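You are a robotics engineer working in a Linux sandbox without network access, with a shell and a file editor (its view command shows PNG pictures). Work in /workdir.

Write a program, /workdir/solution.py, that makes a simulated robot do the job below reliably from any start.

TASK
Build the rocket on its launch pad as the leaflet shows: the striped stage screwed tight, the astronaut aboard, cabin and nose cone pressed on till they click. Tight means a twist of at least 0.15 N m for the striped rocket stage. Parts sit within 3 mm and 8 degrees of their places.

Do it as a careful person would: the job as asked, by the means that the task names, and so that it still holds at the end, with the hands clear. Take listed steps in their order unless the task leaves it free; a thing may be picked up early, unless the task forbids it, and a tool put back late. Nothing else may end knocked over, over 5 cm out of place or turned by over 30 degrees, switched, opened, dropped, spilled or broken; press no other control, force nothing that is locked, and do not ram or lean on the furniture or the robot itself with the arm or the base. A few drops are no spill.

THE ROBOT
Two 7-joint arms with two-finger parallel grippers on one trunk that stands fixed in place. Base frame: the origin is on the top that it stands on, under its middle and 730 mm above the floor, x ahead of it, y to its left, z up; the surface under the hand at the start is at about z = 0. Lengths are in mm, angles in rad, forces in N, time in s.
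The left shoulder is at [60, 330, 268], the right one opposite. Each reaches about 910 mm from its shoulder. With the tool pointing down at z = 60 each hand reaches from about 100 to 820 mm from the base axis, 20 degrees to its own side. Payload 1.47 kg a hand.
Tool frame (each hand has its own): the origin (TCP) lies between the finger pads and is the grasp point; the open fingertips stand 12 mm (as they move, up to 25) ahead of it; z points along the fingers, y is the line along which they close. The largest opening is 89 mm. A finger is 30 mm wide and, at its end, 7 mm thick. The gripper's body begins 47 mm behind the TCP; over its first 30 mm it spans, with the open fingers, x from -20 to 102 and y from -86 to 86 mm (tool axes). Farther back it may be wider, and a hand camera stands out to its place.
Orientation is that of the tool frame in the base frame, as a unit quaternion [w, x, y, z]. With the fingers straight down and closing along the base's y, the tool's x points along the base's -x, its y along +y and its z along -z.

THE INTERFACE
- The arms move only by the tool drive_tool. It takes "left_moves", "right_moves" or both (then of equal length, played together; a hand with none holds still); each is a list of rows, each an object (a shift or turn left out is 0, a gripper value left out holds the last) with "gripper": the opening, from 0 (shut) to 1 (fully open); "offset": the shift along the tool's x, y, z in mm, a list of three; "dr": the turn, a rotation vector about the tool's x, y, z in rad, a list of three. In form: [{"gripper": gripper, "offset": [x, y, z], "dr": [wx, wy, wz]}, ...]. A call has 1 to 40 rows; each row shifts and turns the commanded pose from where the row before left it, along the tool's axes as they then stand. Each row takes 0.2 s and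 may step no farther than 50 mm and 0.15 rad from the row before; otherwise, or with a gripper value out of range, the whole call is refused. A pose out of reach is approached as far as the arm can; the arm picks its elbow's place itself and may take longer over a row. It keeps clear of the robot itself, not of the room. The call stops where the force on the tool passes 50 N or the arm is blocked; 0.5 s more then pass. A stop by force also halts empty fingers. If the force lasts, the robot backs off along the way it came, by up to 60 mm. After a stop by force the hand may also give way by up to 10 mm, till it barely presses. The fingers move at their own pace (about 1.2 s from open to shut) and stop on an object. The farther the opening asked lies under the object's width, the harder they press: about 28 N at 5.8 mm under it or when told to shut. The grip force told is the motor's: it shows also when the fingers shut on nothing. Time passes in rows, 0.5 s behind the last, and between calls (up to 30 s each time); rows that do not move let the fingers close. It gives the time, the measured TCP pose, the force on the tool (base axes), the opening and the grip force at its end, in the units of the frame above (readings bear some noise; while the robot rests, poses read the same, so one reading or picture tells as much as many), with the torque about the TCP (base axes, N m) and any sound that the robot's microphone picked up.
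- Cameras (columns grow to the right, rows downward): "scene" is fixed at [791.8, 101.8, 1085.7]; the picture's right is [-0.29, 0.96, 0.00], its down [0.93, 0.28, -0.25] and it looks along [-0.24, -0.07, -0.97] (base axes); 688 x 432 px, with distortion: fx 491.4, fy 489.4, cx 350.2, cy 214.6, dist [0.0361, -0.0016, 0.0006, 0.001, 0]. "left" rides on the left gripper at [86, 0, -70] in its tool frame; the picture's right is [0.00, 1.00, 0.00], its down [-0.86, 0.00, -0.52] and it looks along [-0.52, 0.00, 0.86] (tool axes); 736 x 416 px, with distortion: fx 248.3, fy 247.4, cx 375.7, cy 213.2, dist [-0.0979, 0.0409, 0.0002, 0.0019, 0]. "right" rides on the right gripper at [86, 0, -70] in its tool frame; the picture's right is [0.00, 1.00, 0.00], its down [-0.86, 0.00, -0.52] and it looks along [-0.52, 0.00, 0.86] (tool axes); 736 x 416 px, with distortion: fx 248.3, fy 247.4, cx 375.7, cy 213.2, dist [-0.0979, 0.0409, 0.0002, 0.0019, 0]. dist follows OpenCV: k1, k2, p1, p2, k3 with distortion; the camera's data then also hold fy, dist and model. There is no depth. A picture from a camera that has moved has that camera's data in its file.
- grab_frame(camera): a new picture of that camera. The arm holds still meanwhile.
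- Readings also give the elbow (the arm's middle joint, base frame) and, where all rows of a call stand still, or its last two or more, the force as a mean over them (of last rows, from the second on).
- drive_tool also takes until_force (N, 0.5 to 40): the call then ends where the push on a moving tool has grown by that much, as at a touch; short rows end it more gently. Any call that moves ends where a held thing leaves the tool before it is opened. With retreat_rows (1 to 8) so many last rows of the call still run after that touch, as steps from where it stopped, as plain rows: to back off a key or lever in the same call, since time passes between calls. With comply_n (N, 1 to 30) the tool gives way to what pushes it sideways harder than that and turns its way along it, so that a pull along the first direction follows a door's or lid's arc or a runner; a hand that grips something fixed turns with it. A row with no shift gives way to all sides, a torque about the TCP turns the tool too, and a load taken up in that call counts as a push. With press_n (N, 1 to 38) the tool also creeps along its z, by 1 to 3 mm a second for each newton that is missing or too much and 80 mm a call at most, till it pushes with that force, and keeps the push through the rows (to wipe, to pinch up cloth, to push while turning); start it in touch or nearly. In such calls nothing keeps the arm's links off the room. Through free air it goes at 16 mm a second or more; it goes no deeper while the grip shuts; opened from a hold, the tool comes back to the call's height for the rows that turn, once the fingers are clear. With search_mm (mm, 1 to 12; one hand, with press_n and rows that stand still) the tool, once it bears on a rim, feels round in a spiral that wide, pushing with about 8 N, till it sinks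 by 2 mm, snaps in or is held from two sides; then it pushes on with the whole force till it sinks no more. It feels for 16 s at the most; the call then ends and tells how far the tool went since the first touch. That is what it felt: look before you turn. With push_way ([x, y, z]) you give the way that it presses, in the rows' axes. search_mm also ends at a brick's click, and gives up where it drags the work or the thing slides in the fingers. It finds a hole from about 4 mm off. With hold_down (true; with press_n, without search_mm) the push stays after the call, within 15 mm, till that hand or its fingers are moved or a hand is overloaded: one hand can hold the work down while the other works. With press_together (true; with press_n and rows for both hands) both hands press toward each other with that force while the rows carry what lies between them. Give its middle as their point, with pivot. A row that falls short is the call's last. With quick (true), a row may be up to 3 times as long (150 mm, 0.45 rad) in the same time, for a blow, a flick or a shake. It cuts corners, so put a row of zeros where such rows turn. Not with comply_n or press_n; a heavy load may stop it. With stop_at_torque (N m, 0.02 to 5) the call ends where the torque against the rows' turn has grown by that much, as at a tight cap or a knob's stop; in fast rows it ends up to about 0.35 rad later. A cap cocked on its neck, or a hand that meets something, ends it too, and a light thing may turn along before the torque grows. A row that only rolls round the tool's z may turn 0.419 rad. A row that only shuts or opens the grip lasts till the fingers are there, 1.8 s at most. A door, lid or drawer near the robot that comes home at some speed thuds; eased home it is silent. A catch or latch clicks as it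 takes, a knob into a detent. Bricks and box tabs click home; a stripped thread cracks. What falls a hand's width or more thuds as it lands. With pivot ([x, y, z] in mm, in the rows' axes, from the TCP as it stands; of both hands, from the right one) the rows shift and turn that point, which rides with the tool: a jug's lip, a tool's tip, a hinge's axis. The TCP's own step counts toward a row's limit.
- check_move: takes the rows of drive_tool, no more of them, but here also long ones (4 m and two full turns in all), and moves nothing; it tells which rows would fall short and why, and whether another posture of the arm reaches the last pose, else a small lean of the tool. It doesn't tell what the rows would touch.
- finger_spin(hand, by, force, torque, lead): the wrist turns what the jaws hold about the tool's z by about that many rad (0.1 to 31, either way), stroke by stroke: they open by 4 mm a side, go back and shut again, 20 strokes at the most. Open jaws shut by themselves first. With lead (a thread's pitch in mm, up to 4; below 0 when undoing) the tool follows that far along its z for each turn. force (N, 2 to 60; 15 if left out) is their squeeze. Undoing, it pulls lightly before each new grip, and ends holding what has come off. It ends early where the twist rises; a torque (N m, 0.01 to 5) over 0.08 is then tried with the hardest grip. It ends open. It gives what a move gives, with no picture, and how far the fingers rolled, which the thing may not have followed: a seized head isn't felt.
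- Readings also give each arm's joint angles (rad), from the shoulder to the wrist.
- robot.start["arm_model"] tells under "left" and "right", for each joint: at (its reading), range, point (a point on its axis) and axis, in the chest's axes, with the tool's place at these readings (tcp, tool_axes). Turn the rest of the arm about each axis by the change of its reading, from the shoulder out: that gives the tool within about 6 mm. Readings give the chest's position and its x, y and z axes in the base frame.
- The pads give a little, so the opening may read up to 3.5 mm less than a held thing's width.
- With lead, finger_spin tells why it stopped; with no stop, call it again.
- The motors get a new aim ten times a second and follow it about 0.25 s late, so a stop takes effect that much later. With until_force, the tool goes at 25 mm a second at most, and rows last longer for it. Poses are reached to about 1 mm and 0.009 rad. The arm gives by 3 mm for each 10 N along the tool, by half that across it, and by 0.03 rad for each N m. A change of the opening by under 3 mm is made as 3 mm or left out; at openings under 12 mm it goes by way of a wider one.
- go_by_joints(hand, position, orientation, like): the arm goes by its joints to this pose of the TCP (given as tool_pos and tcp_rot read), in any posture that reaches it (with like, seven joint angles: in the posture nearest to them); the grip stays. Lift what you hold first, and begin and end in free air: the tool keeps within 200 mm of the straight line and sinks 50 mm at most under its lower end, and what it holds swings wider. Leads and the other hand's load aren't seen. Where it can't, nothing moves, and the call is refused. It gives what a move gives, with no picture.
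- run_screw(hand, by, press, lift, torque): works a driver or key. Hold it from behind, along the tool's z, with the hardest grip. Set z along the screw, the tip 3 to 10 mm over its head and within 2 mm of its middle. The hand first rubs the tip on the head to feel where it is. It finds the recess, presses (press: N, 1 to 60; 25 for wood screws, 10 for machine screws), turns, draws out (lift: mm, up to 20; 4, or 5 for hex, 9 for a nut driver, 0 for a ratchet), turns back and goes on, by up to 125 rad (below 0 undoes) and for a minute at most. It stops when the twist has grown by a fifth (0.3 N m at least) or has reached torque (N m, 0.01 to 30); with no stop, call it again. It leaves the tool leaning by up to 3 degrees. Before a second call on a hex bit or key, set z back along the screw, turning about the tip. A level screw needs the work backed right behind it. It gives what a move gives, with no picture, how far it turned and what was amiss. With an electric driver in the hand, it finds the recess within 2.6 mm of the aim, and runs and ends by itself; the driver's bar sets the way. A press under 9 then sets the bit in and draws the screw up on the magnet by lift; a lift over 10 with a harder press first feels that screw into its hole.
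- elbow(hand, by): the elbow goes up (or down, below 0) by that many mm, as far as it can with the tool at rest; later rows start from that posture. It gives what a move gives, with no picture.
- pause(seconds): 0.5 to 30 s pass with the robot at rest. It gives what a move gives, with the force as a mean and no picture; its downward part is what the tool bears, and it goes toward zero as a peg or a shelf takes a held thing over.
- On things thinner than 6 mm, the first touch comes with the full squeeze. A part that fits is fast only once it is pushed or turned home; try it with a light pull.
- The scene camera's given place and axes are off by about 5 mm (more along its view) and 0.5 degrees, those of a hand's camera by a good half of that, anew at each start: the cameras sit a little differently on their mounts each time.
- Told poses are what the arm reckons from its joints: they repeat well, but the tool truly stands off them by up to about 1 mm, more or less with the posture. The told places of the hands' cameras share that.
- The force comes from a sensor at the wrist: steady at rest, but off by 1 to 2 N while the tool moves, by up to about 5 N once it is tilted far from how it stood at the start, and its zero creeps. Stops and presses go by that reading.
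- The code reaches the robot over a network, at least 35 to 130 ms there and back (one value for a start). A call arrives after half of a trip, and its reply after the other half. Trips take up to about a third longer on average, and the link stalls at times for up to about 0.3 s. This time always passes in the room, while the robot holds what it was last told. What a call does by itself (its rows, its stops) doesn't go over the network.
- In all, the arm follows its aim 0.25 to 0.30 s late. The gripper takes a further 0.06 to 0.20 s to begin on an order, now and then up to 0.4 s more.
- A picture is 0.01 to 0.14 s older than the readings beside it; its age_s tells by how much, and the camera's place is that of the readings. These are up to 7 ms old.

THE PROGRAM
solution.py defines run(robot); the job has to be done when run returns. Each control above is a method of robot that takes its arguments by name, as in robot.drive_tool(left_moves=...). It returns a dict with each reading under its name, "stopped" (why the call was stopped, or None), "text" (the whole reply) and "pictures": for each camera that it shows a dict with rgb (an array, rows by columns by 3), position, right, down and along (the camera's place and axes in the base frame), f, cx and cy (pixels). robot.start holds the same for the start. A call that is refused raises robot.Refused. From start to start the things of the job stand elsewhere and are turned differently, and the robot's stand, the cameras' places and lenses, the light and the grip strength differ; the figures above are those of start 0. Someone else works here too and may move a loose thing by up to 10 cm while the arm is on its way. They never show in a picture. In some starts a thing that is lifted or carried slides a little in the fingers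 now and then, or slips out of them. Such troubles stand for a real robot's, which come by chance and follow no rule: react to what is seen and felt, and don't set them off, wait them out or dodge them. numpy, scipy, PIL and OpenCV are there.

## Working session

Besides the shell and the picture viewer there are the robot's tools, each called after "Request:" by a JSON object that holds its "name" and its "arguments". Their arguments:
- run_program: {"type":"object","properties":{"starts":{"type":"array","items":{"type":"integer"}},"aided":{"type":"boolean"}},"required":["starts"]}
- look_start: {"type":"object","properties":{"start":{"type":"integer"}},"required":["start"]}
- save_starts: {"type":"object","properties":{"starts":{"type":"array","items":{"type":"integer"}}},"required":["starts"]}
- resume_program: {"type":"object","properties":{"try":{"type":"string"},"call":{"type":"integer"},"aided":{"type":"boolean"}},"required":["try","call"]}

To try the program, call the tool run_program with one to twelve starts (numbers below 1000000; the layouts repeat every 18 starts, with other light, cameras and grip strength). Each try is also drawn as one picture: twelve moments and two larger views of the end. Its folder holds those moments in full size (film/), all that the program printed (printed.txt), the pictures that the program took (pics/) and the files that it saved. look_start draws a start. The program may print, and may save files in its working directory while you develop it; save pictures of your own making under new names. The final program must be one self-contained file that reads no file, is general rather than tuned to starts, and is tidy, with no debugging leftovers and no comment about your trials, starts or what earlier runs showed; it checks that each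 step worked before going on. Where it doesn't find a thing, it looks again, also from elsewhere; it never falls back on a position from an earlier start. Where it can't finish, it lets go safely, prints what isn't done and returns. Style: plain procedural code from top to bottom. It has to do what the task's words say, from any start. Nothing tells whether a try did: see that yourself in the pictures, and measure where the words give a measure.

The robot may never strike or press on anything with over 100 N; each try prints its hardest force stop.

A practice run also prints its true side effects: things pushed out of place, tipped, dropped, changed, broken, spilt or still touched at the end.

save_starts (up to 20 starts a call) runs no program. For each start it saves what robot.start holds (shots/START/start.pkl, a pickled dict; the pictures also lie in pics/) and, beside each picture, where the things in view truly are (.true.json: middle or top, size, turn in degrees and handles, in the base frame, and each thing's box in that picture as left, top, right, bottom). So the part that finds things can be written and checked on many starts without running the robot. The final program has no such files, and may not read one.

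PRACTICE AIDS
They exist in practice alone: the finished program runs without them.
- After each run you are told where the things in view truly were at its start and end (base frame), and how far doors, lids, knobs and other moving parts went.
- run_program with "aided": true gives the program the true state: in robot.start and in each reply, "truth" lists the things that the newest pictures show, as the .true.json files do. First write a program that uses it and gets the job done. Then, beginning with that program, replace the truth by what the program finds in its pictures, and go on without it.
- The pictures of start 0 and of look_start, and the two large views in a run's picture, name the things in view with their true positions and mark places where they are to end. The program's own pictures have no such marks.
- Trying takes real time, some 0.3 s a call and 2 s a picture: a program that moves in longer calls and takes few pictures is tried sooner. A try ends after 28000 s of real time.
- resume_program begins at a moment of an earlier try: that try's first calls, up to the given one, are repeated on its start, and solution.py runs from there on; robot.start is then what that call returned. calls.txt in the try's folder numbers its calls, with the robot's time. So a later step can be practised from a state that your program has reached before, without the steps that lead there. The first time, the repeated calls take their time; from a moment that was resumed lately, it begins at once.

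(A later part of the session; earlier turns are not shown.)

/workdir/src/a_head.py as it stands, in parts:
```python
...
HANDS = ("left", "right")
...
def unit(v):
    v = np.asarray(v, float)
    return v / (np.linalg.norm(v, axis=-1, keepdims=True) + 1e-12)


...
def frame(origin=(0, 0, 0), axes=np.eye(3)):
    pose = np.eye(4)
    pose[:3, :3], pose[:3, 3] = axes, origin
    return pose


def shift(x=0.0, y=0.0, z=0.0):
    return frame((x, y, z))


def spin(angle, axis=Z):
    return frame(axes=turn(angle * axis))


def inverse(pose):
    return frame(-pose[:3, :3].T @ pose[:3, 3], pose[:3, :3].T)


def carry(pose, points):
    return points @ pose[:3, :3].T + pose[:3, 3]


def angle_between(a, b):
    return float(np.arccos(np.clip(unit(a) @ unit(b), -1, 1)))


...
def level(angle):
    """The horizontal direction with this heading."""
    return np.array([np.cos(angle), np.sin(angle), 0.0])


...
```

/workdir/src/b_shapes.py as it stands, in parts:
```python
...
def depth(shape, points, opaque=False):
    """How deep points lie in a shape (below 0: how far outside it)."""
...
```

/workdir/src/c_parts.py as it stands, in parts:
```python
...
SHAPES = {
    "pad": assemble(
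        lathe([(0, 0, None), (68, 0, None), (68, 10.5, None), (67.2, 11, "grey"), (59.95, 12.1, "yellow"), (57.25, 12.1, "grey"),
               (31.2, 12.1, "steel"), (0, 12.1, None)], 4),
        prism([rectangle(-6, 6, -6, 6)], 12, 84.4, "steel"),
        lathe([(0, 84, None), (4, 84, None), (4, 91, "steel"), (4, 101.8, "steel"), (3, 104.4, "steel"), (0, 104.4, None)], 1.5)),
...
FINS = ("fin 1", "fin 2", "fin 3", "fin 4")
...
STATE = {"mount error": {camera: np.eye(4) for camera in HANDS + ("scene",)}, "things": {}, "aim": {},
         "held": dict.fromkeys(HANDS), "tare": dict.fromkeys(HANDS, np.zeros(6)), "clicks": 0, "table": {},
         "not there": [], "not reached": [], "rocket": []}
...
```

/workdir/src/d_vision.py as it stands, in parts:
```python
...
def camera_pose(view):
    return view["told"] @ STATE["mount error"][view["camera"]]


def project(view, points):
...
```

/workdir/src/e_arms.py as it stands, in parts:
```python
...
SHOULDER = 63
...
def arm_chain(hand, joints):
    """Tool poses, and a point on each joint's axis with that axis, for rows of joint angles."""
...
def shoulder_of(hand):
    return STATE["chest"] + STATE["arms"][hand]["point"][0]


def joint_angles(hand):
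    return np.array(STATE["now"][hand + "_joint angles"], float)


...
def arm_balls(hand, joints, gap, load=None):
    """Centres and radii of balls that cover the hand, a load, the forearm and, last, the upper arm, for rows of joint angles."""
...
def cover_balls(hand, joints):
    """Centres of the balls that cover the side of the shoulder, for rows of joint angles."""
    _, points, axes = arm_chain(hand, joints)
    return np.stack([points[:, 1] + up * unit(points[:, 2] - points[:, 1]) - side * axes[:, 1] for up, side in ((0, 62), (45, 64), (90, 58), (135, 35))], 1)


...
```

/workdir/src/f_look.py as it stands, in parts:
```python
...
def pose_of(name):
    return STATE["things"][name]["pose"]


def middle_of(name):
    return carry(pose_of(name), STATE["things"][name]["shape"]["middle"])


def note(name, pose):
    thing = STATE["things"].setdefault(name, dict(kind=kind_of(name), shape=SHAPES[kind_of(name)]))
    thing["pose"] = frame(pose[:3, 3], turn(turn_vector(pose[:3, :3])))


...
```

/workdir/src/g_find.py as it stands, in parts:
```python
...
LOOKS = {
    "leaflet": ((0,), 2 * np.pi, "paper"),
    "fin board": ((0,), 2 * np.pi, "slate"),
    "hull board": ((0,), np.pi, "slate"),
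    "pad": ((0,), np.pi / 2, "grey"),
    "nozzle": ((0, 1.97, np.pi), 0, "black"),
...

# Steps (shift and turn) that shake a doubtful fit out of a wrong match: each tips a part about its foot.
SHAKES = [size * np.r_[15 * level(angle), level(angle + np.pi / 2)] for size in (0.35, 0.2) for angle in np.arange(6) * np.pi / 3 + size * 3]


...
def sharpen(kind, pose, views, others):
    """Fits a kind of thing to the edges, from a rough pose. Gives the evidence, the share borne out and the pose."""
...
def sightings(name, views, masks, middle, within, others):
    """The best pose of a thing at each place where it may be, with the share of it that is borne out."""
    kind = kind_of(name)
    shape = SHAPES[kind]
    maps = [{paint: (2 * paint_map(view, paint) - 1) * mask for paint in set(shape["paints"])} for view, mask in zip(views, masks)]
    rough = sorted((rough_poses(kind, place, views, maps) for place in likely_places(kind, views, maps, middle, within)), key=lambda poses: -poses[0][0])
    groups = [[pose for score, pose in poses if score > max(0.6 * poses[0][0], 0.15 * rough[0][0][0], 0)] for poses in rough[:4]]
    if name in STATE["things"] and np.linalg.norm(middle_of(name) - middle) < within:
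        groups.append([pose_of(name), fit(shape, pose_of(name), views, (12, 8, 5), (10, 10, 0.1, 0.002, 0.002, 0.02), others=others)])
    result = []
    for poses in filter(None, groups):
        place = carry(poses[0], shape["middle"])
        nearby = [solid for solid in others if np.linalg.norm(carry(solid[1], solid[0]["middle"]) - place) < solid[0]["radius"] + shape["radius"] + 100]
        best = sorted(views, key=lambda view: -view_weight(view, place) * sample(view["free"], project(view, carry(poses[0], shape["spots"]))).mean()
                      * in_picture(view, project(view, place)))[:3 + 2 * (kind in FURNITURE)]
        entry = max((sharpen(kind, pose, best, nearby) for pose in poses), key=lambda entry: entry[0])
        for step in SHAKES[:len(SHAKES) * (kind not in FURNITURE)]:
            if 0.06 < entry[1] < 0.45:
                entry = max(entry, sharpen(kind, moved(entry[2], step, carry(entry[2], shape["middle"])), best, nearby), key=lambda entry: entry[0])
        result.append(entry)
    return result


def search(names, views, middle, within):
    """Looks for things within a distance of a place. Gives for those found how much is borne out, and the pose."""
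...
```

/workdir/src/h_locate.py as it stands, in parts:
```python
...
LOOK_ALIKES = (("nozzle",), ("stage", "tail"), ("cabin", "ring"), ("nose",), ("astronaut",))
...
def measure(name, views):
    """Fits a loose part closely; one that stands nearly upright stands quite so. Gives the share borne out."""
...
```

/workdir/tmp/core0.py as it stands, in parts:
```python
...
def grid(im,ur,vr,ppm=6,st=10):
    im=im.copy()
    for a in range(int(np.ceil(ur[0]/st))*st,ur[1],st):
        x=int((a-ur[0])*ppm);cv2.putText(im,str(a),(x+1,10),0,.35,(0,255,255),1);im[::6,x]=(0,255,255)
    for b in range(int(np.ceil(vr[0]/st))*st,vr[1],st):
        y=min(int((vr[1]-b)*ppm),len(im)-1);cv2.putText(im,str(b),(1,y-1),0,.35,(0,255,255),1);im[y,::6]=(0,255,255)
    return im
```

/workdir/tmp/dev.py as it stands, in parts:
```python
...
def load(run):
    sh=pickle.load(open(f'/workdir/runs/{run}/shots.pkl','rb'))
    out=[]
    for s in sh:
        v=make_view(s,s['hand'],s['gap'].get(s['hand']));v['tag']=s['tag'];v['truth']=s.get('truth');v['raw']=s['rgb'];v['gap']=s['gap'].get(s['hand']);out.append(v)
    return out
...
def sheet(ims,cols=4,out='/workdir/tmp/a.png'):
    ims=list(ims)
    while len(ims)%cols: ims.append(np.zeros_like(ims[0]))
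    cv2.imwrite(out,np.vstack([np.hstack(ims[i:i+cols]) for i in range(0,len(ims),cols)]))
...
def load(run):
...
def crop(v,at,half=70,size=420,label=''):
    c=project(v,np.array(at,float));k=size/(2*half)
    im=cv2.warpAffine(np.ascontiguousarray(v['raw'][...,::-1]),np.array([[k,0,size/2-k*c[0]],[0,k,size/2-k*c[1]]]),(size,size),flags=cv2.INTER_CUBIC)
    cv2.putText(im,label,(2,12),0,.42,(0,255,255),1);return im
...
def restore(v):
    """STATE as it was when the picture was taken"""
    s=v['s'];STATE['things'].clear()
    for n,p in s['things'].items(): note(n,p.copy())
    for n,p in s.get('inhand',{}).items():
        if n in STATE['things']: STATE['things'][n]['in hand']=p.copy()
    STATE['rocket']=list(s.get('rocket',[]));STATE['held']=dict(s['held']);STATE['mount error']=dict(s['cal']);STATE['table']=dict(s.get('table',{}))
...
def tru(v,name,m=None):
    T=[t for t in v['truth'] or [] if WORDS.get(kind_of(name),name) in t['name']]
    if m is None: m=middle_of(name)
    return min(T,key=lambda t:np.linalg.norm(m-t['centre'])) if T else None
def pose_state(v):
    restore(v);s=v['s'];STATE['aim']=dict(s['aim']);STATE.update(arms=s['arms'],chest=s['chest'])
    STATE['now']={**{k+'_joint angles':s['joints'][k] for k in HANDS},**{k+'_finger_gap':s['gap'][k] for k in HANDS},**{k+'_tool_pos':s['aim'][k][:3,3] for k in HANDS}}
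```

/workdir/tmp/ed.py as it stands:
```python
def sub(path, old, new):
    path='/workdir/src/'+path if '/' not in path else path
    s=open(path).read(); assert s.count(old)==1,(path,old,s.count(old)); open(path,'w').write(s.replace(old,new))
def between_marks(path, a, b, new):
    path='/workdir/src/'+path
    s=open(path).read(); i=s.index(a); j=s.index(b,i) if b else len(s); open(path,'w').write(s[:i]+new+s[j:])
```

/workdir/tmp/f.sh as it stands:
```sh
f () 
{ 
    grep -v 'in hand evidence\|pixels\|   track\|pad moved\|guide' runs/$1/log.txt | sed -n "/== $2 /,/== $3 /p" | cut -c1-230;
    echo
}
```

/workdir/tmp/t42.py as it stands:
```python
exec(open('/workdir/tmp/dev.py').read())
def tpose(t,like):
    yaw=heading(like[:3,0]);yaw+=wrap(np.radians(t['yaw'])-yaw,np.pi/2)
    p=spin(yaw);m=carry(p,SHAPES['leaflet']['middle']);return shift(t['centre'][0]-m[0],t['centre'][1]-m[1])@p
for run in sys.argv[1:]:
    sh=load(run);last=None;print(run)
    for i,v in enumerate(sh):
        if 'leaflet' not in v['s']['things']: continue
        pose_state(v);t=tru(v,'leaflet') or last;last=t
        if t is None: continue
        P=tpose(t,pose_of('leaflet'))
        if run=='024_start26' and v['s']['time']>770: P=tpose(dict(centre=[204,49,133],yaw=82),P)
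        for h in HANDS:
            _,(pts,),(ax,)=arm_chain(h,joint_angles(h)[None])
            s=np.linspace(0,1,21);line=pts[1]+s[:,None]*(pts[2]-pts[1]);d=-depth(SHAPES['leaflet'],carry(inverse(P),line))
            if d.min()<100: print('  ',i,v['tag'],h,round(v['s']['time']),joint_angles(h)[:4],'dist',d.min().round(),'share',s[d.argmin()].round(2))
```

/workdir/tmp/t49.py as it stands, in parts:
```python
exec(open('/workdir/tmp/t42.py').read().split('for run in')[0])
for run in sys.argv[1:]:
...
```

View /workdir/tmp/a.png

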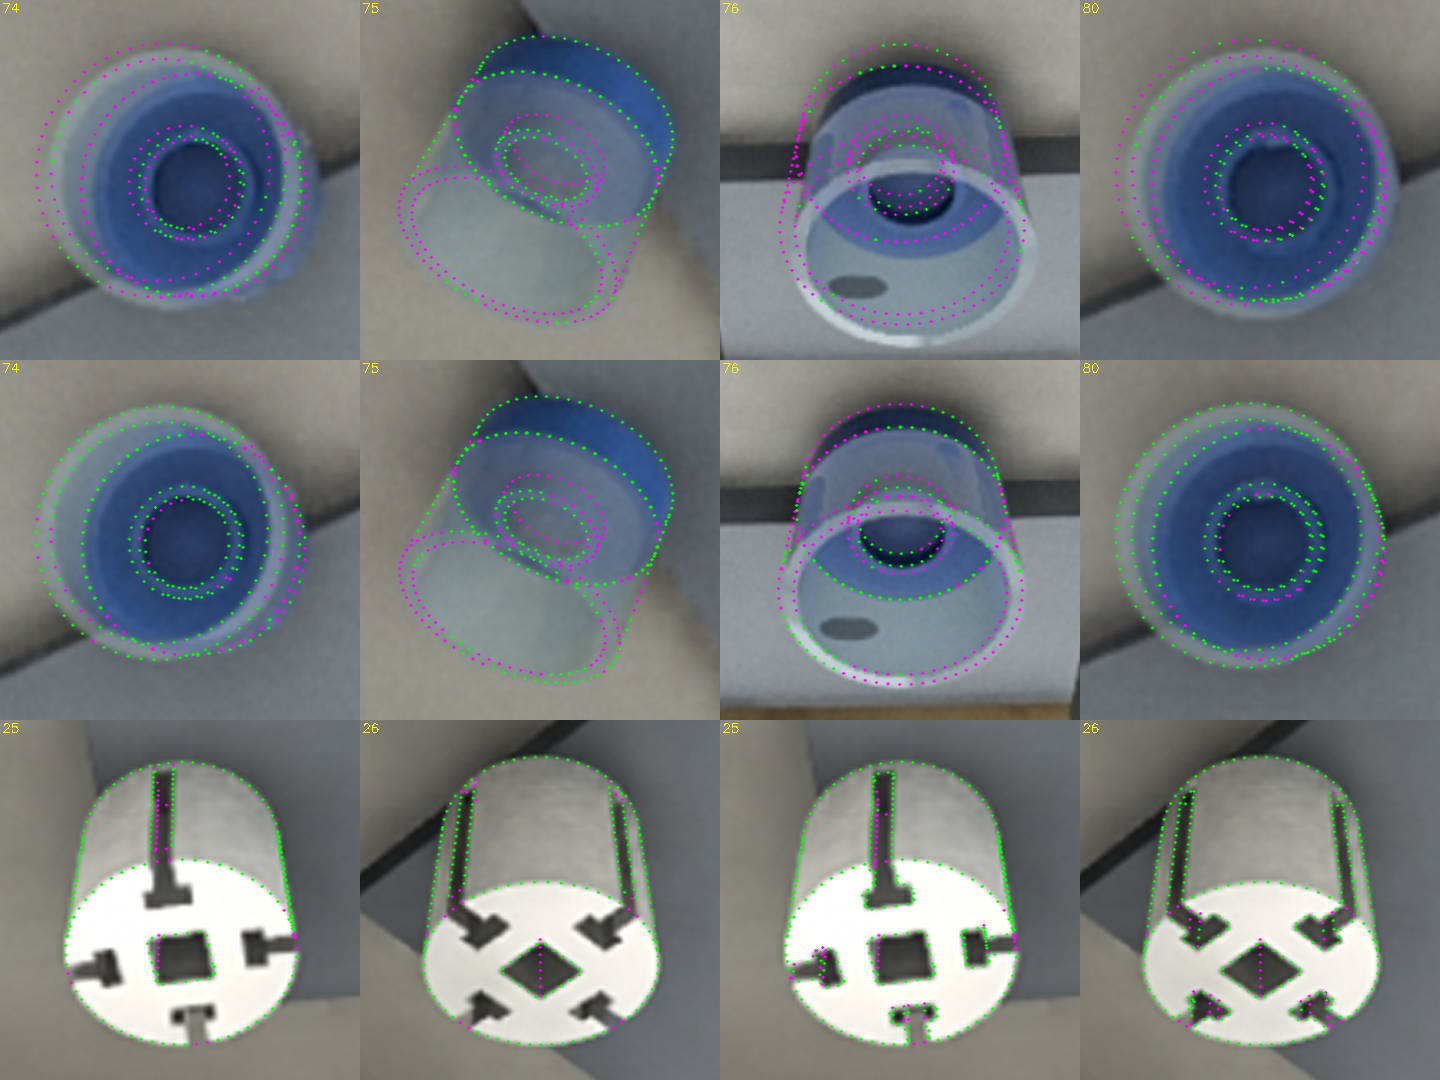

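```bash
cd /workdir && python - <<'EOF'
exec(open('tmp/ed.py').read())
sub('g_find.py','''# Steps (shift and turn) that shake a doubtful fit out of a wrong match: each tips a part about its foot.
SHAKES = [size * np.r_[15 * level(angle), level(angle + np.pi / 2)] for size in (0.35, 0.2) for angle in np.arange(6) * np.pi / 3 + size * 3]
''','''# Steps (shift and turn) that shake a doubtful fit out of a wrong match: they tip a part about its foot, or shift it.
SHAKES = [size * np.r_[15 * level(angle), level(angle + np.pi / 2)] for size in (0.35, 0.2) for angle in np.arange(6) * np.pi / 3 + size * 3]
SHAKES += [np.r_[corner, 0, 0, 0] for corner in itertools.product((2.5, -2.5), repeat=3)]
''')
sub('g_find.py','''        result.append(entry)
''','''        if np.pi in LOOKS[kind][0]:
            flipped = entry[2] @ shift(*2 * shape["middle"]) @ spin(np.pi, X)
            entry = max(entry, sharpen(kind, flipped, best, nearby), key=lambda entry: entry[0])
        result.append(entry)
''')
EOF
cat > tmp/t51.py <<'EOF'
# regression of close searches over all logged runs
exec(open('/workdir/tmp/dev.py').read())
for run in sys.argv[1:]:
    sh=load(run);out=[];t0=time.time()
    for i,v in enumerate(sh[:-2]):
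        if v['tag'].startswith('locate') and sh[i+1]['tag']==v['tag'] and sh[i+2]['tag'].startswith('pick_up'):
            name=v['tag'].split(':')[1]
            if name=='pad': continue
            restore(v)
            if name not in STATE['things']: continue
            kin = [other for group in (*LOOK_ALIKES, (name,) * (name in FINS)) if name in group for other in group if other not in STATE["rocket"]]
            f=search(kin,sh[i:i+2],middle_of(name),130)
            if name not in f: out.append(f'{name}:NONE');continue
            s,P=f[name];note(name,P);measure(name,sh[i:i+2]);t=tru(sh[i+1],name) or tru(v,name);m=middle_of(name)
            e=np.linalg.norm(m-t['centre']);dt=np.degrees(angle_between(pose_of(name)[:3,2],Z))-t['tilt']
            bad=(e>2.5 and name!='nose') or abs(dt)>4
            out.append(f"{name[:3]}:{s:.2f}"+(f"[!{i} e{e:.1f} t{dt:.0f}]" if bad else ''))
    print(run,' '.join(out),round(time.time()-t0),flush=True)
EOF
export OMP_NUM_THREADS=1; (python tmp/t51.py 025_start35 025_start32 025_start37 025_start30 025_start31 025_start33 > tmp/o1.txt 2>&1 & python tmp/t51.py 025_start34 025_start65 024_start26 024_start27 024_start28 024_start29 > tmp/o2.txt 2>&1; wait; cat tmp/o1.txt tmp/o2.txt)
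```

```text
025_start35 noz:0.76 tai:0.59 fin:0.50 fin:0.52 fin:0.52 fin:0.51 rin:0.68 sta:0.59 cab:0.38 cab:0.39 cab:0.39 ast:0.45[!87 e4.0 t0] nos:0.61 nos:0.60 22
025_start34 noz:0.74 tai:0.58 fin:0.47 fin:0.47 fin:0.46 fin:0.45 rin:0.64 sta:0.65 cab:0.42 ast:0.50 nos:0.57 nos:0.56 23
025_start65 noz:0.64 noz:0.69 tai:0.41 fin:0.41 fin:0.42 fin:0.43 fin:0.43 rin:0.70 sta:0.54 cab:0.45 ast:0.50 ast:0.50 nos:0.55 nos:0.56 25
024_start26 noz:0.62 tai:0.64 fin:0.52 fin:0.49 fin:0.49 fin:0.50 rin:0.60 sta:0.56 cab:0.45 ast:0.53[!82 e2.7 t0] nos:0.66 nos:0.63 19
024_start27 noz:0.75 tai:0.49 fin:0.41 fin:0.41 fin:0.42 fin:0.41 rin:0.73 rin:0.73 sta:0.63 cab:0.45 ast:0.48[!86 e2.9 t0] nos:0.55 nos:0.54 23
024_start28 noz:0.60[!19 e3.0 t0] tai:0.55 fin:0.44 fin:0.40 fin:0.46 fin:0.45 rin:0.64[!55 e3.6 t-1] sta:0.62[!61 e2.6 t-0] sta:0.65 cab:0.45 ast:0.47[!86 e2.6 t0] nos:0.59 nos:0.57 22
024_start29 noz:0.60 noz:0.70 tai:0.50 fin:0.48 fin:0.50 fin:0.49 fin:0.50 rin:0.66 sta:0.55 cab:0.52 15
```

```bash
cd /workdir && cat tmp/o1.txt && echo ---- && cat tmp/o2.txt && grep -n "SHAKES\|flipped" src/g_find.py
```

```text
025_start35 noz:0.76 tai:0.59 fin:0.50 fin:0.52 fin:0.52 fin:0.51 rin:0.68 sta:0.59 cab:0.38 cab:0.39 cab:0.39 ast:0.45[!87 e4.0 t0] nos:0.61 nos:0.60 22
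----
025_start34 noz:0.74 tai:0.58 fin:0.47 fin:0.47 fin:0.46 fin:0.45 rin:0.64 sta:0.65 cab:0.42 ast:0.50 nos:0.57 nos:0.56 23
025_start65 noz:0.64 noz:0.69 tai:0.41 fin:0.41 fin:0.42 fin:0.43 fin:0.43 rin:0.70 sta:0.54 cab:0.45 ast:0.50 ast:0.50 nos:0.55 nos:0.56 25
024_start26 noz:0.62 tai:0.64 fin:0.52 fin:0.49 fin:0.49 fin:0.50 rin:0.60 sta:0.56 cab:0.45 ast:0.53[!82 e2.7 t0] nos:0.66 nos:0.63 19
024_start27 noz:0.75 tai:0.49 fin:0.41 fin:0.41 fin:0.42 fin:0.41 rin:0.73 rin:0.73 sta:0.63 cab:0.45 ast:0.48[!86 e2.9 t0] nos:0.55 nos:0.54 23
024_start28 noz:0.60[!19 e3.0 t0] tai:0.55 fin:0.44 fin:0.40 fin:0.46 fin:0.45 rin:0.64[!55 e3.6 t-1] sta:0.62[!61 e2.6 t-0] sta:0.65 cab:0.45 ast:0.47[!86 e2.6 t0] nos:0.59 nos:0.57 22
024_start29 noz:0.60 noz:0.70 tai:0.50 fin:0.48 fin:0.50 fin:0.49 fin:0.50 rin:0.66 sta:0.55 cab:0.52 15
42:SHAKES = [size * np.r_[15 * level(angle), level(angle + np.pi / 2)] for size in (0.35, 0.2) for angle in np.arange(6) * np.pi / 3 + size * 3]
43:SHAKES += [np.r_[corner, 0, 0, 0] for corner in itertools.product((2.5, -2.5), repeat=3)]
244:        for step in SHAKES[:len(SHAKES) * (kind not in FURNITURE)]:
248:            flipped = entry[2] @ shift(*2 * shape["middle"]) @ spin(np.pi, X)
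249:            entry = max(entry, sharpen(kind, flipped, best, nearby), key=lambda entry: entry[0])
```

```bash
cd /workdir && export OMP_NUM_THREADS=1; for r in 025_start32 025_start37 025_start30 025_start31 025_start33; do python tmp/t51.py $r; echo "rc $?"; done
```

```text
025_start32 noz:0.64 tai:0.63 tai:0.64 tai:0.69 tai:0.61 tai:0.56 fin:0.50[!51 e4.3 t-1] fin:0.59 fin:0.58 fin:0.61 rin:0.66 sta:0.67 cab:0.56 cab:0.52 ast:0.54 ast:0.56 nos:0.57 nos:0.65 66
rc 0
025_start37 noz:0.72 tai:0.49 tai:0.57 fin:0.43 fin:0.43 fin:0.43 fin:0.43 rin:0.67 sta:0.56 cab:0.43 ast:0.48 nos:0.52 nos:0.56 27
rc 0
025_start30 noz:0.65 tai:0.41 fin:0.49 fin:0.51 fin:0.50 fin:0.50 rin:0.70 sta:0.47 cab:0.49 ast:0.52 nos:0.64 nos:0.58 18
rc 0
025_start31 noz:0.74 tai:0.62 fin:0.47 fin:0.45 fin:0.48 fin:0.47 rin:0.69 sta:0.64 cab:0.48 ast:0.53[!81 e2.7 t0] nos:0.59 nos:0.57 11
rc 0
025_start33 noz:0.68 tai:0.56 fin:0.45 fin:0.45 fin:0.47 fin:0.47 rin:0.57 sta:0.57 sta:0.67 cab:0.36 ast:0.41[!86 e3.7 t0] nos:0.57 nos:0.56 17
rc 0
```

```bash
cd /workdir && python - <<'EOF'
import glob,re,collections,numpy as np
np.set_printoptions(precision=1,suppress=True)
D=collections.defaultdict(list)
for f in glob.glob('runs/025*/log.txt'):
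    for l in open(f):
        m=re.match(r'\s+truth in hand (\w+)( \d)? \[(.*)\] dtilt (.*)',l)
        if m: D[m[1]].append([*map(float,m[3].split()),float(m[4])])
for k,v in D.items(): v=np.array(v);print(k,len(v),'mean',v.mean(0),'sd',v.std(0),'max',np.abs(v).max(0))
for f in sorted(glob.glob('runs/025*/log.txt')):
    s=''
    for l in open(f):
        if l.startswith('=='): s+=' | '+l.split()[3][:3]+':'
        m=re.match(r'\s+left (\S+)',l)
        if m: s+=' '+m[1]
    print(f[5:16],re.sub(r'\| \w+: (?=\|)','',s+' |'))
EOF
grep -h "over seat" runs/025*/log.txt | sed 's/.*seat \[\([^]]*\)\].*/\1/' | awk '{m=$1>$2?$1:$2; print m}' | sort -n | head -12 | tr '\n' ' '; echo; grep -h "   track" runs/025*/log.txt | sed 's/.*track \[\([^]]*\)\].*/\1/' | awk '{m=$1>$2?$1:$2; m=m>$3?m:$3; print m}' | sort -n | head -12 | tr '\n' ' '
```

```text
nozzle 18 mean [ 0.1 -0.2  1.  -0. ] sd [0.8 0.5 0.8 0.2] max [1.5 1.4 2.1 0.5]
tail 22 mean [ 0.2 -0.   0.8 -0.1] sd [0.7 0.5 0.7 0.3] max [1.5 1.  2.1 1.2]
fin 65 mean [ 0.3 -0.   1.   0.4] sd [0.5 0.5 1.  0.7] max [1.2 1.1 3.9 3. ]
ring 16 mean [ 0.8 -0.3  0.9  0.1] sd [0.5 0.4 0.6 0.3] max [2.2 1.  1.6 1. ]
stage 19 mean [ 0.2  0.1  1.2 -0.2] sd [0.7 0.5 0.8 0.3] max [1.3 1.  2.5 1.1]
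cabin 17 mean [0.5 0.  0.8 0.2] sd [0.5 0.5 0.7 0.4] max [1.8 1.3 2.2 1. ]
astronaut 20 mean [ 0.3 -0.2  1.3  0.3] sd [0.7 0.6 0.7 0.7] max [2.6 1.4 2.5 2. ]
nose 32 mean [ 0.2  0.1  1.3 -0.1] sd [0.6 0.4 0.9 0.8] max [1.2 1.1 3.3 3.6]
025_start30  | noz: 25.9 | tai: 0.4 | fin: 1.6 | fin: 0.1 | fin: 2.7 2.3 | fin: 0.9 | rin: -0.2 | sta: 5.4 | cab: 1.4 | ast: -0.6 | nos: 1.5 |
025_start31  | noz: 26.5 | tai: 0.1 | fin: 0.2 | fin: 40.0 40.0 0.2 | fin: 39.8 -0.1 | fin: -0.2 | rin: -0.5 | sta: 5.4 | cab: 1.7 | ast: 0.3 | nos: 2.1 |
025_start32  | noz: 26.0 | tai: 0.5 | fin: 2.1 | fin: 40.2 40.1 0.2 | fin: 38.8 38.7 38.8 38.7 38.8 38.8 -0.8 | fin: -0.1 | rin: 0.9 | sta: 4.6 | cab: 1.1 | ast: -0.0 | nos: 1.9 |
025_start33  | noz: 26.8 | tai: 48.9 0.1 | fin: -0.9 | fin: -0.8 | fin: 39.1 38.0 -1.0 | fin: -0.8 | rin: 0.2 | sta: 5.4 | cab: 1.2 | ast: 0.0 | nos: 2.4 |
025_start34  | noz: 26.8 | tai: 0.0 | fin: -0.1 | fin: -1.2 | fin: -0.3 | fin: -0.4 | rin: -0.4 | sta: 5.7 | cab: 0.9 | ast: 2.9 | nos: 1.9 |
025_start35  | noz: 26.2 | tai: 0.4 | fin: 39.1 -0.9 | fin: -0.9 | fin: -1.2 | fin: -1.2 | rin: 0.2 | sta: 5.3 | cab: 3.1 | ast: 3.3 | nos: 2.0 |
025_start37  | noz: 25.5 | tai: 0.4 | fin: -0.9 | fin: 1.2 | fin: 39.5 39.4 39.4 39.5 -0.3 | fin: -0.8 | rin: -0.1 | sta: 5.6 | cab: 3.7 0.9 | ast: -0.9 | nos: 1.7 |
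025_start65  | noz: 25.7 | tai: 0.1 | fin: -0.5 | fin: -0.3 | fin: 41.5 11.0 1.8 | fin: 0.1 | rin: -0.8 | sta: 4.6 | cab: 3.8 3.8 1.0 | ast: 2.8 | nos: 2.1 |
0.42 0.45 0.46 0.47 0.48 0.48 0.5 0.5 0.5 0.5 0.5 0.51 
0.43 0.45 0.47 0.49 0.49 0.5 0.5 0.51 0.51 0.51 0.51 0.52 
```

```bash
cd /workdir && source tmp/f.sh; for r in 025_start34 025_start35 025_start65; do f $r 12 13 | tail -6; done; cat > tmp/t52.py <<'EOF'
import pickle,glob,sys,numpy as np
for f in sorted(glob.glob('/workdir/runs/%s*/shots.pkl'%sys.argv[1])):
    sh=pickle.load(open(f,'rb'));out=[]
    for s in sh:
        if s['tag'] in('put_on:astronaut','put_on:nose','come_over:nose','look_in_hand:nose'):
            T=s['truth'] or [];a=[t for t in T if 'astro' in t['name']];c=[t for t in T if 'cabin' in t['name']]
            if a and c: out.append((s['tag'][:4]+s['tag'][-4:],(np.array(a[0]['centre'])-c[0]['centre']).tolist(),a[0]['tilt']))
    print(f[14:26],out[:1],out[-1:])
EOF
python tmp/t52.py 025
```

```text
   in hand [ 0.25  0.01 -0.03] deg [-0.01  0.04  0.05]
   left 2.9 [ 1.24 -0.54] [-0.4  -0.4   0.9   0.06 -0.06  0.01]
   over seat [0.58 0.59] [0.48 0.82]
   seat check [0.   0.   0.48] deg [-0. -0. -0.]
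== 13 put_on nose time 733.6 call 460 real 1205 shots 92

   in hand [ 0.02  0.04 -0.03] deg [-0.06  0.05 -1.43]
   left 3.3 [0.11 0.28] [-0.8   0.3  -0.1   0.03  0.01  0.01]
   over seat [0.62 0.63] [0.38 0.55]
   seat check [0.   0.   0.38] deg [-0.  0.  0.]
== 13 put_on nose time 720.9 call 459 real 1119 shots 93

   in hand [-0.24  0.02 -0.  ] deg [-0.   -0.07  0.01]
   left 2.8 [-0.03 -0.66] [ 0.    0.   -0.    0.   -0.01 -0.02]
   over seat [0.61 0.62] [0.51 1.08]
   seat check [0.   0.   0.51] deg [0. 0. 0.]
== 13 put_on nose time 805.8 call 496 real 1299 shots 97

025_start30/ [('put_naut', [-1.0, 0.0, 15.0], 0)] [('comenose', [-1.0, 0.0, 15.0], 0)]
025_start31/ [('put_naut', [0.0, -1.0, 15.0], 0)] [('comenose', [0.0, -1.0, 15.0], 0)]
025_start32/ [('put_naut', [1.0, 0.0, 15.0], 0)] [('comenose', [1.0, 0.0, 15.0], 0)]
025_start33/ [('put_naut', [0.0, 0.0, 15.0], 0)] [('comenose', [0.0, 0.0, 15.0], 0)]
025_start34/ [('put_naut', [0.0, 0.0, 15.0], 0)] [('comenose', [0.0, 0.0, 15.0], 0)]
025_start35/ [('put_naut', [0.0, 1.0, 15.0], 0)] [('comenose', [0.0, 1.0, 15.0], 0)]
025_start37/ [('put_naut', [1.0, 0.0, 15.0], 0)] [('comenose', [1.0, 0.0, 15.0], 0)]
025_start65/ [('put_naut', [0.0, 1.0, 15.0], 0)] [('comenose', [0.0, 1.0, 15.0], 0)]
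```

```bash
cd /workdir && cat > tmp/t53.py <<'EOF'
exec(open('/workdir/tmp/dev.py').read())
def over(v,h,size=520):
    pose_state(v);q=joint_angles(h)[None];c=shoulder_of(h)+60*Z
    d=np.linalg.norm(c-v['told'][:3,3]);half=v['focal'][0]*210/d
    im=crop(v,c,half,size,f"{v['tag']} {h} {q[0,:4]}");k=size/(2*half);c0=project(v,c)
    (C,),R=arm_balls(h,q,89);B=[(a,r,(0,255,0)) for a,r in zip(C[-7:],R[-7:])]+[(a,SHOULDER,(0,0,255)) for a in cover_balls(h,q)[0]]
    for a,r,col in B:
        w=unit(a-camera_pose(v)[:3,3]);u=unit(np.cross(w,Z));t=np.linspace(0,2*np.pi,40)[:,None]
        P=(project(v,a+r*(np.cos(t)*u+np.sin(t)*np.cross(w,u)))-c0)*k+size/2
        cv2.polylines(im,[P.astype(np.int32)],True,col,1,cv2.LINE_AA)
    return im
if __name__=='__main__':
  ims=[]
  for run in sys.argv[1:]:
    sh=load(run);cand=[]
    for v in sh:
        for h in HANDS:
            c=shoulder_of(h)+40*Z;p=project(v,c);l=carry(inverse(camera_pose(v)),c)
            if l[2]>100 and 60<p[0]<680 and 25<p[1]<290 and abs(l[0]/l[2])<1.3: cand.append((v,h))
    print(run,len(cand))
    ims+=[over(v,h) for v,h in cand[::max(1,len(cand)//3)][:3]]
  sheet(ims,3)
EOF
python tmp/t53.py 025_start31 025_start33 025_start32
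```

```text
025_start31 1
025_start33 0
025_start32 0
```

View /workdir/tmp/a.png

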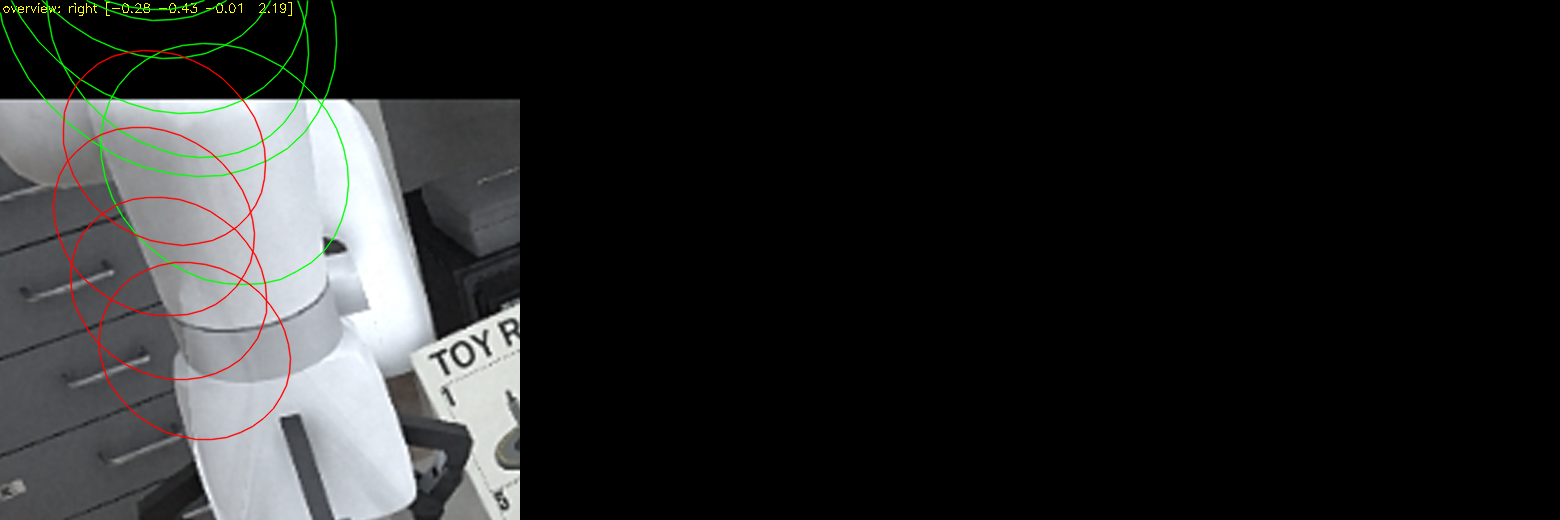

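```bash
cd /workdir && python - <<'EOF'
import pickle,numpy as np
s=pickle.load(open('/workdir/runs/025_start31/shots.pkl','rb'))[0]
for h in ('left','right'): print(h,s['arms'][h]['axis'],s['arms'][h]['point'],s['arms'][h]['at'])
EOF
ls runs/025_start33/film; python - <<'EOF'
import cv2,glob
ims=[cv2.imread(f) for r,k in (('025_start33',(2,10)),('025_start35',(3,10))) for f in [sorted(glob.glob(f'/workdir/runs/{r}/film/*'))[i] for i in k]]
import numpy as np
print(ims[0].shape)
cv2.imwrite('/workdir/tmp/a.png',np.vstack([np.hstack(ims[:2]),np.hstack(ims[2:])]))
EOF
```

```text
left [[0.0, 0.0, -1.0], [0.4686, 0.8834, 0.0], [-0.0763, 0.0405, -0.9963], [0.6103, 0.792, -0.0146], [-0.7713, 0.5984, 0.2171], [0.6132, 0.7899, 0.0012], [-0.0019, 0.0, 1.0]] [[60.0, 330.0, 0.0], [60.0, 330.0, 0.0], [82.3, 318.1, 291.9], [123.7, 286.2, 287.5], [401.9, 71.8, 288.8], [401.9, 71.8, 288.8], [462.1, 25.2, 191.9]] [0.48764, 0.08639, 0.16947, 1.70449, -0.01623, 1.35036, -2.48256]
right [[0.0, 0.0, 1.0], [-0.9943, -0.1066, 0.0], [0.0956, -0.8918, 0.4421], [-0.6918, 0.2599, 0.6737], [0.6081, 0.7128, 0.3495], [-0.7609, 0.6489, 0.0006], [-0.0015, -0.0009, -1.0]] [[60.0, -330.0, 0.0], [60.0, -330.0, 0.0], [88.0, -591.3, 129.6], [125.6, -571.9, 160.7], [364.1, -378.2, 330.8], [364.1, -378.2, 330.8], [413.2, -320.5, 233.7]] [1.67761, -1.11282, -0.8498, 2.00748, -0.8018, 1.92946, -2.27608]
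00_0s.png
01_27s.png
02_77s.png
03_104s.png
04_154s.png
05_194s.png
06_273s.png
07_345s.png
08_480s.png
09_596s.png
10_775s.png
11_847s.png
(400, 640, 3)
```

View /workdir/tmp/a.png

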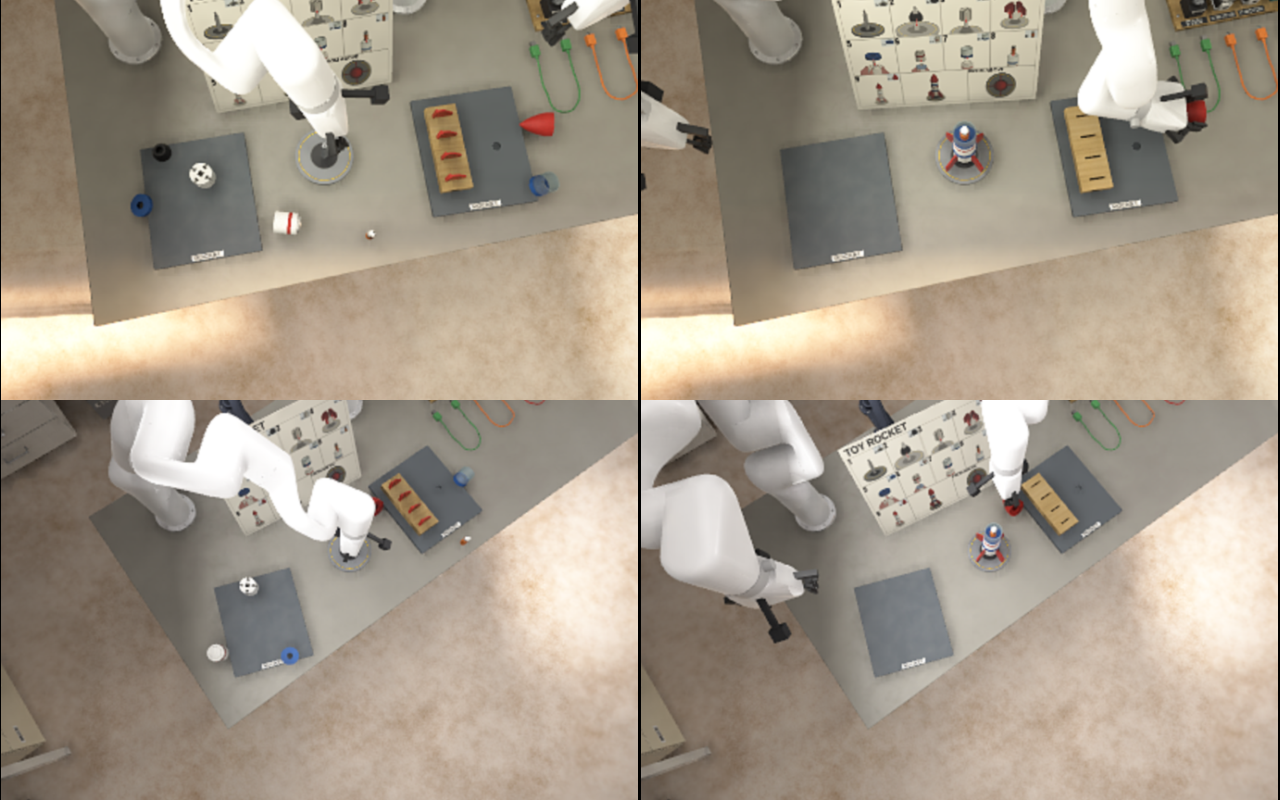

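```bash
cd /workdir && python - <<'EOF'
exec(open('tmp/ed.py').read())
between_marks('e_arms.py','def cover_balls','def clearances','''def cover_balls(hand, joints):
    """Centres of the balls that cover the shoulder's bulge, on the trunk's side, for rows of joint angles."""
    _, points, axes = arm_chain(hand, joints)
    upward, inward = unit(points[:, 2] - points[:, 1]), axes[:, 1] * axes[:, 0, 2:]
    return np.stack([points[:, 1] + up * upward + side * inward for up, side in ((0, 62), (45, 64), (90, 58), (135, 35))], 1)


''')
EOF
cat > tmp/t54.py <<'EOF'
exec(open('/workdir/tmp/t42.py').read().split('for run in')[0])
pts_all=[]
for f in sorted(glob.glob('/workdir/runs/02[2-9]*/shots.pkl')):
    sh=pickle.load(open(f,'rb'));run=f[14:25]
    T=[[t for t in s['truth'] or [] if 'leaflet' in t['name']] for s in sh]
    like=[s['things']['leaflet'] for s in sh if 'leaflet' in s['things']][-1]
    for i,s in enumerate(sh):
        nxt=[t[0] for t in T[i:] if t]
        if not nxt: continue
        P=tpose(nxt[0],like);STATE.update(arms=s['arms'],chest=s['chest'])
        for h in HANDS:
            q=s['joints'][h][None];room=(-depth(SHAPES['leaflet'],carry(inverse(P),cover_balls(h,q)))-SHOULDER)[0]
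            _,(pts,),(ax,)=arm_chain(h,q);a=unit(pts[2]-pts[1]);inw=ax[1]*ax[0,2];F=frame(pts[1],np.array([inw,np.cross(ax[1],a),a]).T)
            e=np.vstack([np.c_[np.linspace(-210,210,85),np.full(85,51),np.full(85,263)]]+[np.c_[np.full(30,sx),np.linspace(51,-20,30),np.linspace(263,135,30)] for sx in (-210,210)])
            L=(carry(P,e)-F[:3,3])@F[:3,:3];L=L[np.linalg.norm(L-[40,0,60],axis=1)<170];pts_all.append(L)
            if room.min()<-4 and (h==s['hand']): print(run,i,h,s['tag'],round(s['time']),q[0,:3],room.round(),nxt[0]['centre'],nxt[0]['yaw'],bool(T[i]))
L=np.vstack(pts_all);np.save('/workdir/tmp/free.npy',L)
import matplotlib;matplotlib.use('Agg');import matplotlib.pyplot as plt
fig,A=plt.subplots(2,4,figsize=(16,9))
for ax,z in zip(A.flat,range(-40,200,30)):
    k=np.abs(L[:,2]-z)<15;ax.plot(L[k,0],L[k,1],'.',ms=2);ax.set_title(f'up {z}');ax.set_xlim(-60,170);ax.set_ylim(-130,130);ax.set_aspect(1);ax.grid()
    for up, side in ((0, 62), (45, 64), (90, 58), (135, 35)):
        if abs(up-z)<63: ax.add_patch(plt.Circle((side,0),np.sqrt(63**2-(up-z)**2),fill=False,color='r'))
plt.tight_layout();plt.savefig('/workdir/tmp/a.png',dpi=80)
EOF
python tmp/t54.py | head -70
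```

```text
022_start24 20 right locate:nozzle 108 [-0.34 -0.19  0.  ] [-6. 11. 45. 89.] [202.0, -57.0, 133.0] 91.0 False
022_start24 21 right pick_up:nozzle 113 [-0.42  0.04 -0.14] [-10.   0.  33.  78.] [202.0, -57.0, 133.0] 91.0 False
022_start24 22 right look_in_hand:nozzle 120 [-0.38  0.03 -0.11] [-8.  2. 34. 79.] [202.0, -57.0, 133.0] 91.0 False
022_start24 31 right locate:tail 177 [-0.33  0.25 -0.06] [-5. -3. 25. 69.] [202.0, -57.0, 133.0] 91.0 False
022_start24 34 right locate:tail 188 [-0.35  0.12 -0.04] [-6.  1. 31. 75.] [202.0, -57.0, 133.0] 91.0 False
022_start24 35 right pick_up:tail 195 [-0.34  0.13  0.02] [-6.  1. 31. 75.] [202.0, -57.0, 133.0] 91.0 False
022_start24 36 right look_in_hand:tail 202 [-0.34  0.15  0.02] [-5.  1. 30. 74.] [202.0, -57.0, 133.0] 91.0 False
023_start45 27 left locate:nose 138 [-0.6  -0.28  0.  ] [-8.  7. 42. 90.] [208.0, 43.0, 133.0] 89.0 False
024_start26 92 left pick_up:nose 778 [ 0.06  1.01 -0.01] [44. 10. -8.  6.] [204.0, 49.0, 133.0] 82.0 False
024_start27 92 left locate:nose 701 [-0.6  -0.27  0.01] [-8.  7. 42. 90.] [208.0, 44.0, 133.0] 89.0 False
024_start27 94 left pick_up:nose 724 [-0.11  0.76 -0.04] [14. -6.  3. 39.] [208.0, 44.0, 133.0] 89.0 False
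024_start29 19 right locate:nozzle 95 [-0.11  0.61  0.  ] [ 8. -5. 12. 53.] [193.0, -36.0, 133.0] 93.0 False
024_start29 20 right locate:nozzle 98 [-0.19  0.61 -0.02] [ 4. -7. 14. 56.] [193.0, -36.0, 133.0] 93.0 False
024_start29 21 right pick_up:nozzle 107 [-0.15  0.79  0.02] [  6. -11.   4.  42.] [193.0, -36.0, 133.0] 93.0 False
024_start29 22 right look_in_hand:nozzle 113 [-0.14  0.77  0.01] [  7. -11.   5.  43.] [193.0, -36.0, 133.0] 93.0 False
025_start31 26 right locate:tail 142 [-0.56 -0.18 -0.02] [-7.  8. 42. 89.] [193.0, -50.0, 133.0] 96.0 False
025_start31 27 right pick_up:tail 148 [-0.58  0.01 -0.1 ] [-8.  3. 36. 83.] [193.0, -50.0, 133.0] 96.0 False
025_start31 28 right look_in_hand:tail 155 [-0.56  0.01 -0.09] [-7.  4. 36. 83.] [193.0, -50.0, 133.0] 96.0 False
025_start31 63 right pick_up:stage 399 [0.03 0.86 0.01] [24. -2. -5. 21.] [193.0, -50.0, 133.0] 96.0 False
025_start32 109 left pick_up:astronaut 1045 [-0.29  0.85  0.64] [ 6. -4.  4. 30.] [243.0, 239.0, 133.0] 44.0 False
025_start32 110 left look_in_hand:astronaut 1051 [-0.25  0.93  0.64] [ 7. -6. -1. 21.] [243.0, 239.0, 133.0] 44.0 False
025_start65 19 right locate:nozzle 101 [-0.12  0.61  0.01] [ 8. -5. 12. 53.] [193.0, -36.0, 133.0] 93.0 False
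025_start65 20 right locate:nozzle 103 [-0.2   0.61 -0.02] [ 3. -7. 14. 56.] [193.0, -36.0, 133.0] 93.0 False
025_start65 21 right pick_up:nozzle 114 [-0.14  0.8   0.02] [  6. -11.   4.  42.] [193.0, -36.0, 133.0] 93.0 False
025_start65 22 right look_in_hand:nozzle 121 [-0.15  0.77  0.02] [  6. -11.   5.  44.] [193.0, -36.0, 133.0] 93.0 FalseTraceback (most recent call last):
  File "/workdir/tmp/t54.py", line 18, in <module>
    import matplotlib;matplotlib.use('Agg');import matplotlib.pyplot as plt
    ^^^^^^^^^^^^^^^^^
ModuleNotFoundError: No module named 'matplotlib'
```

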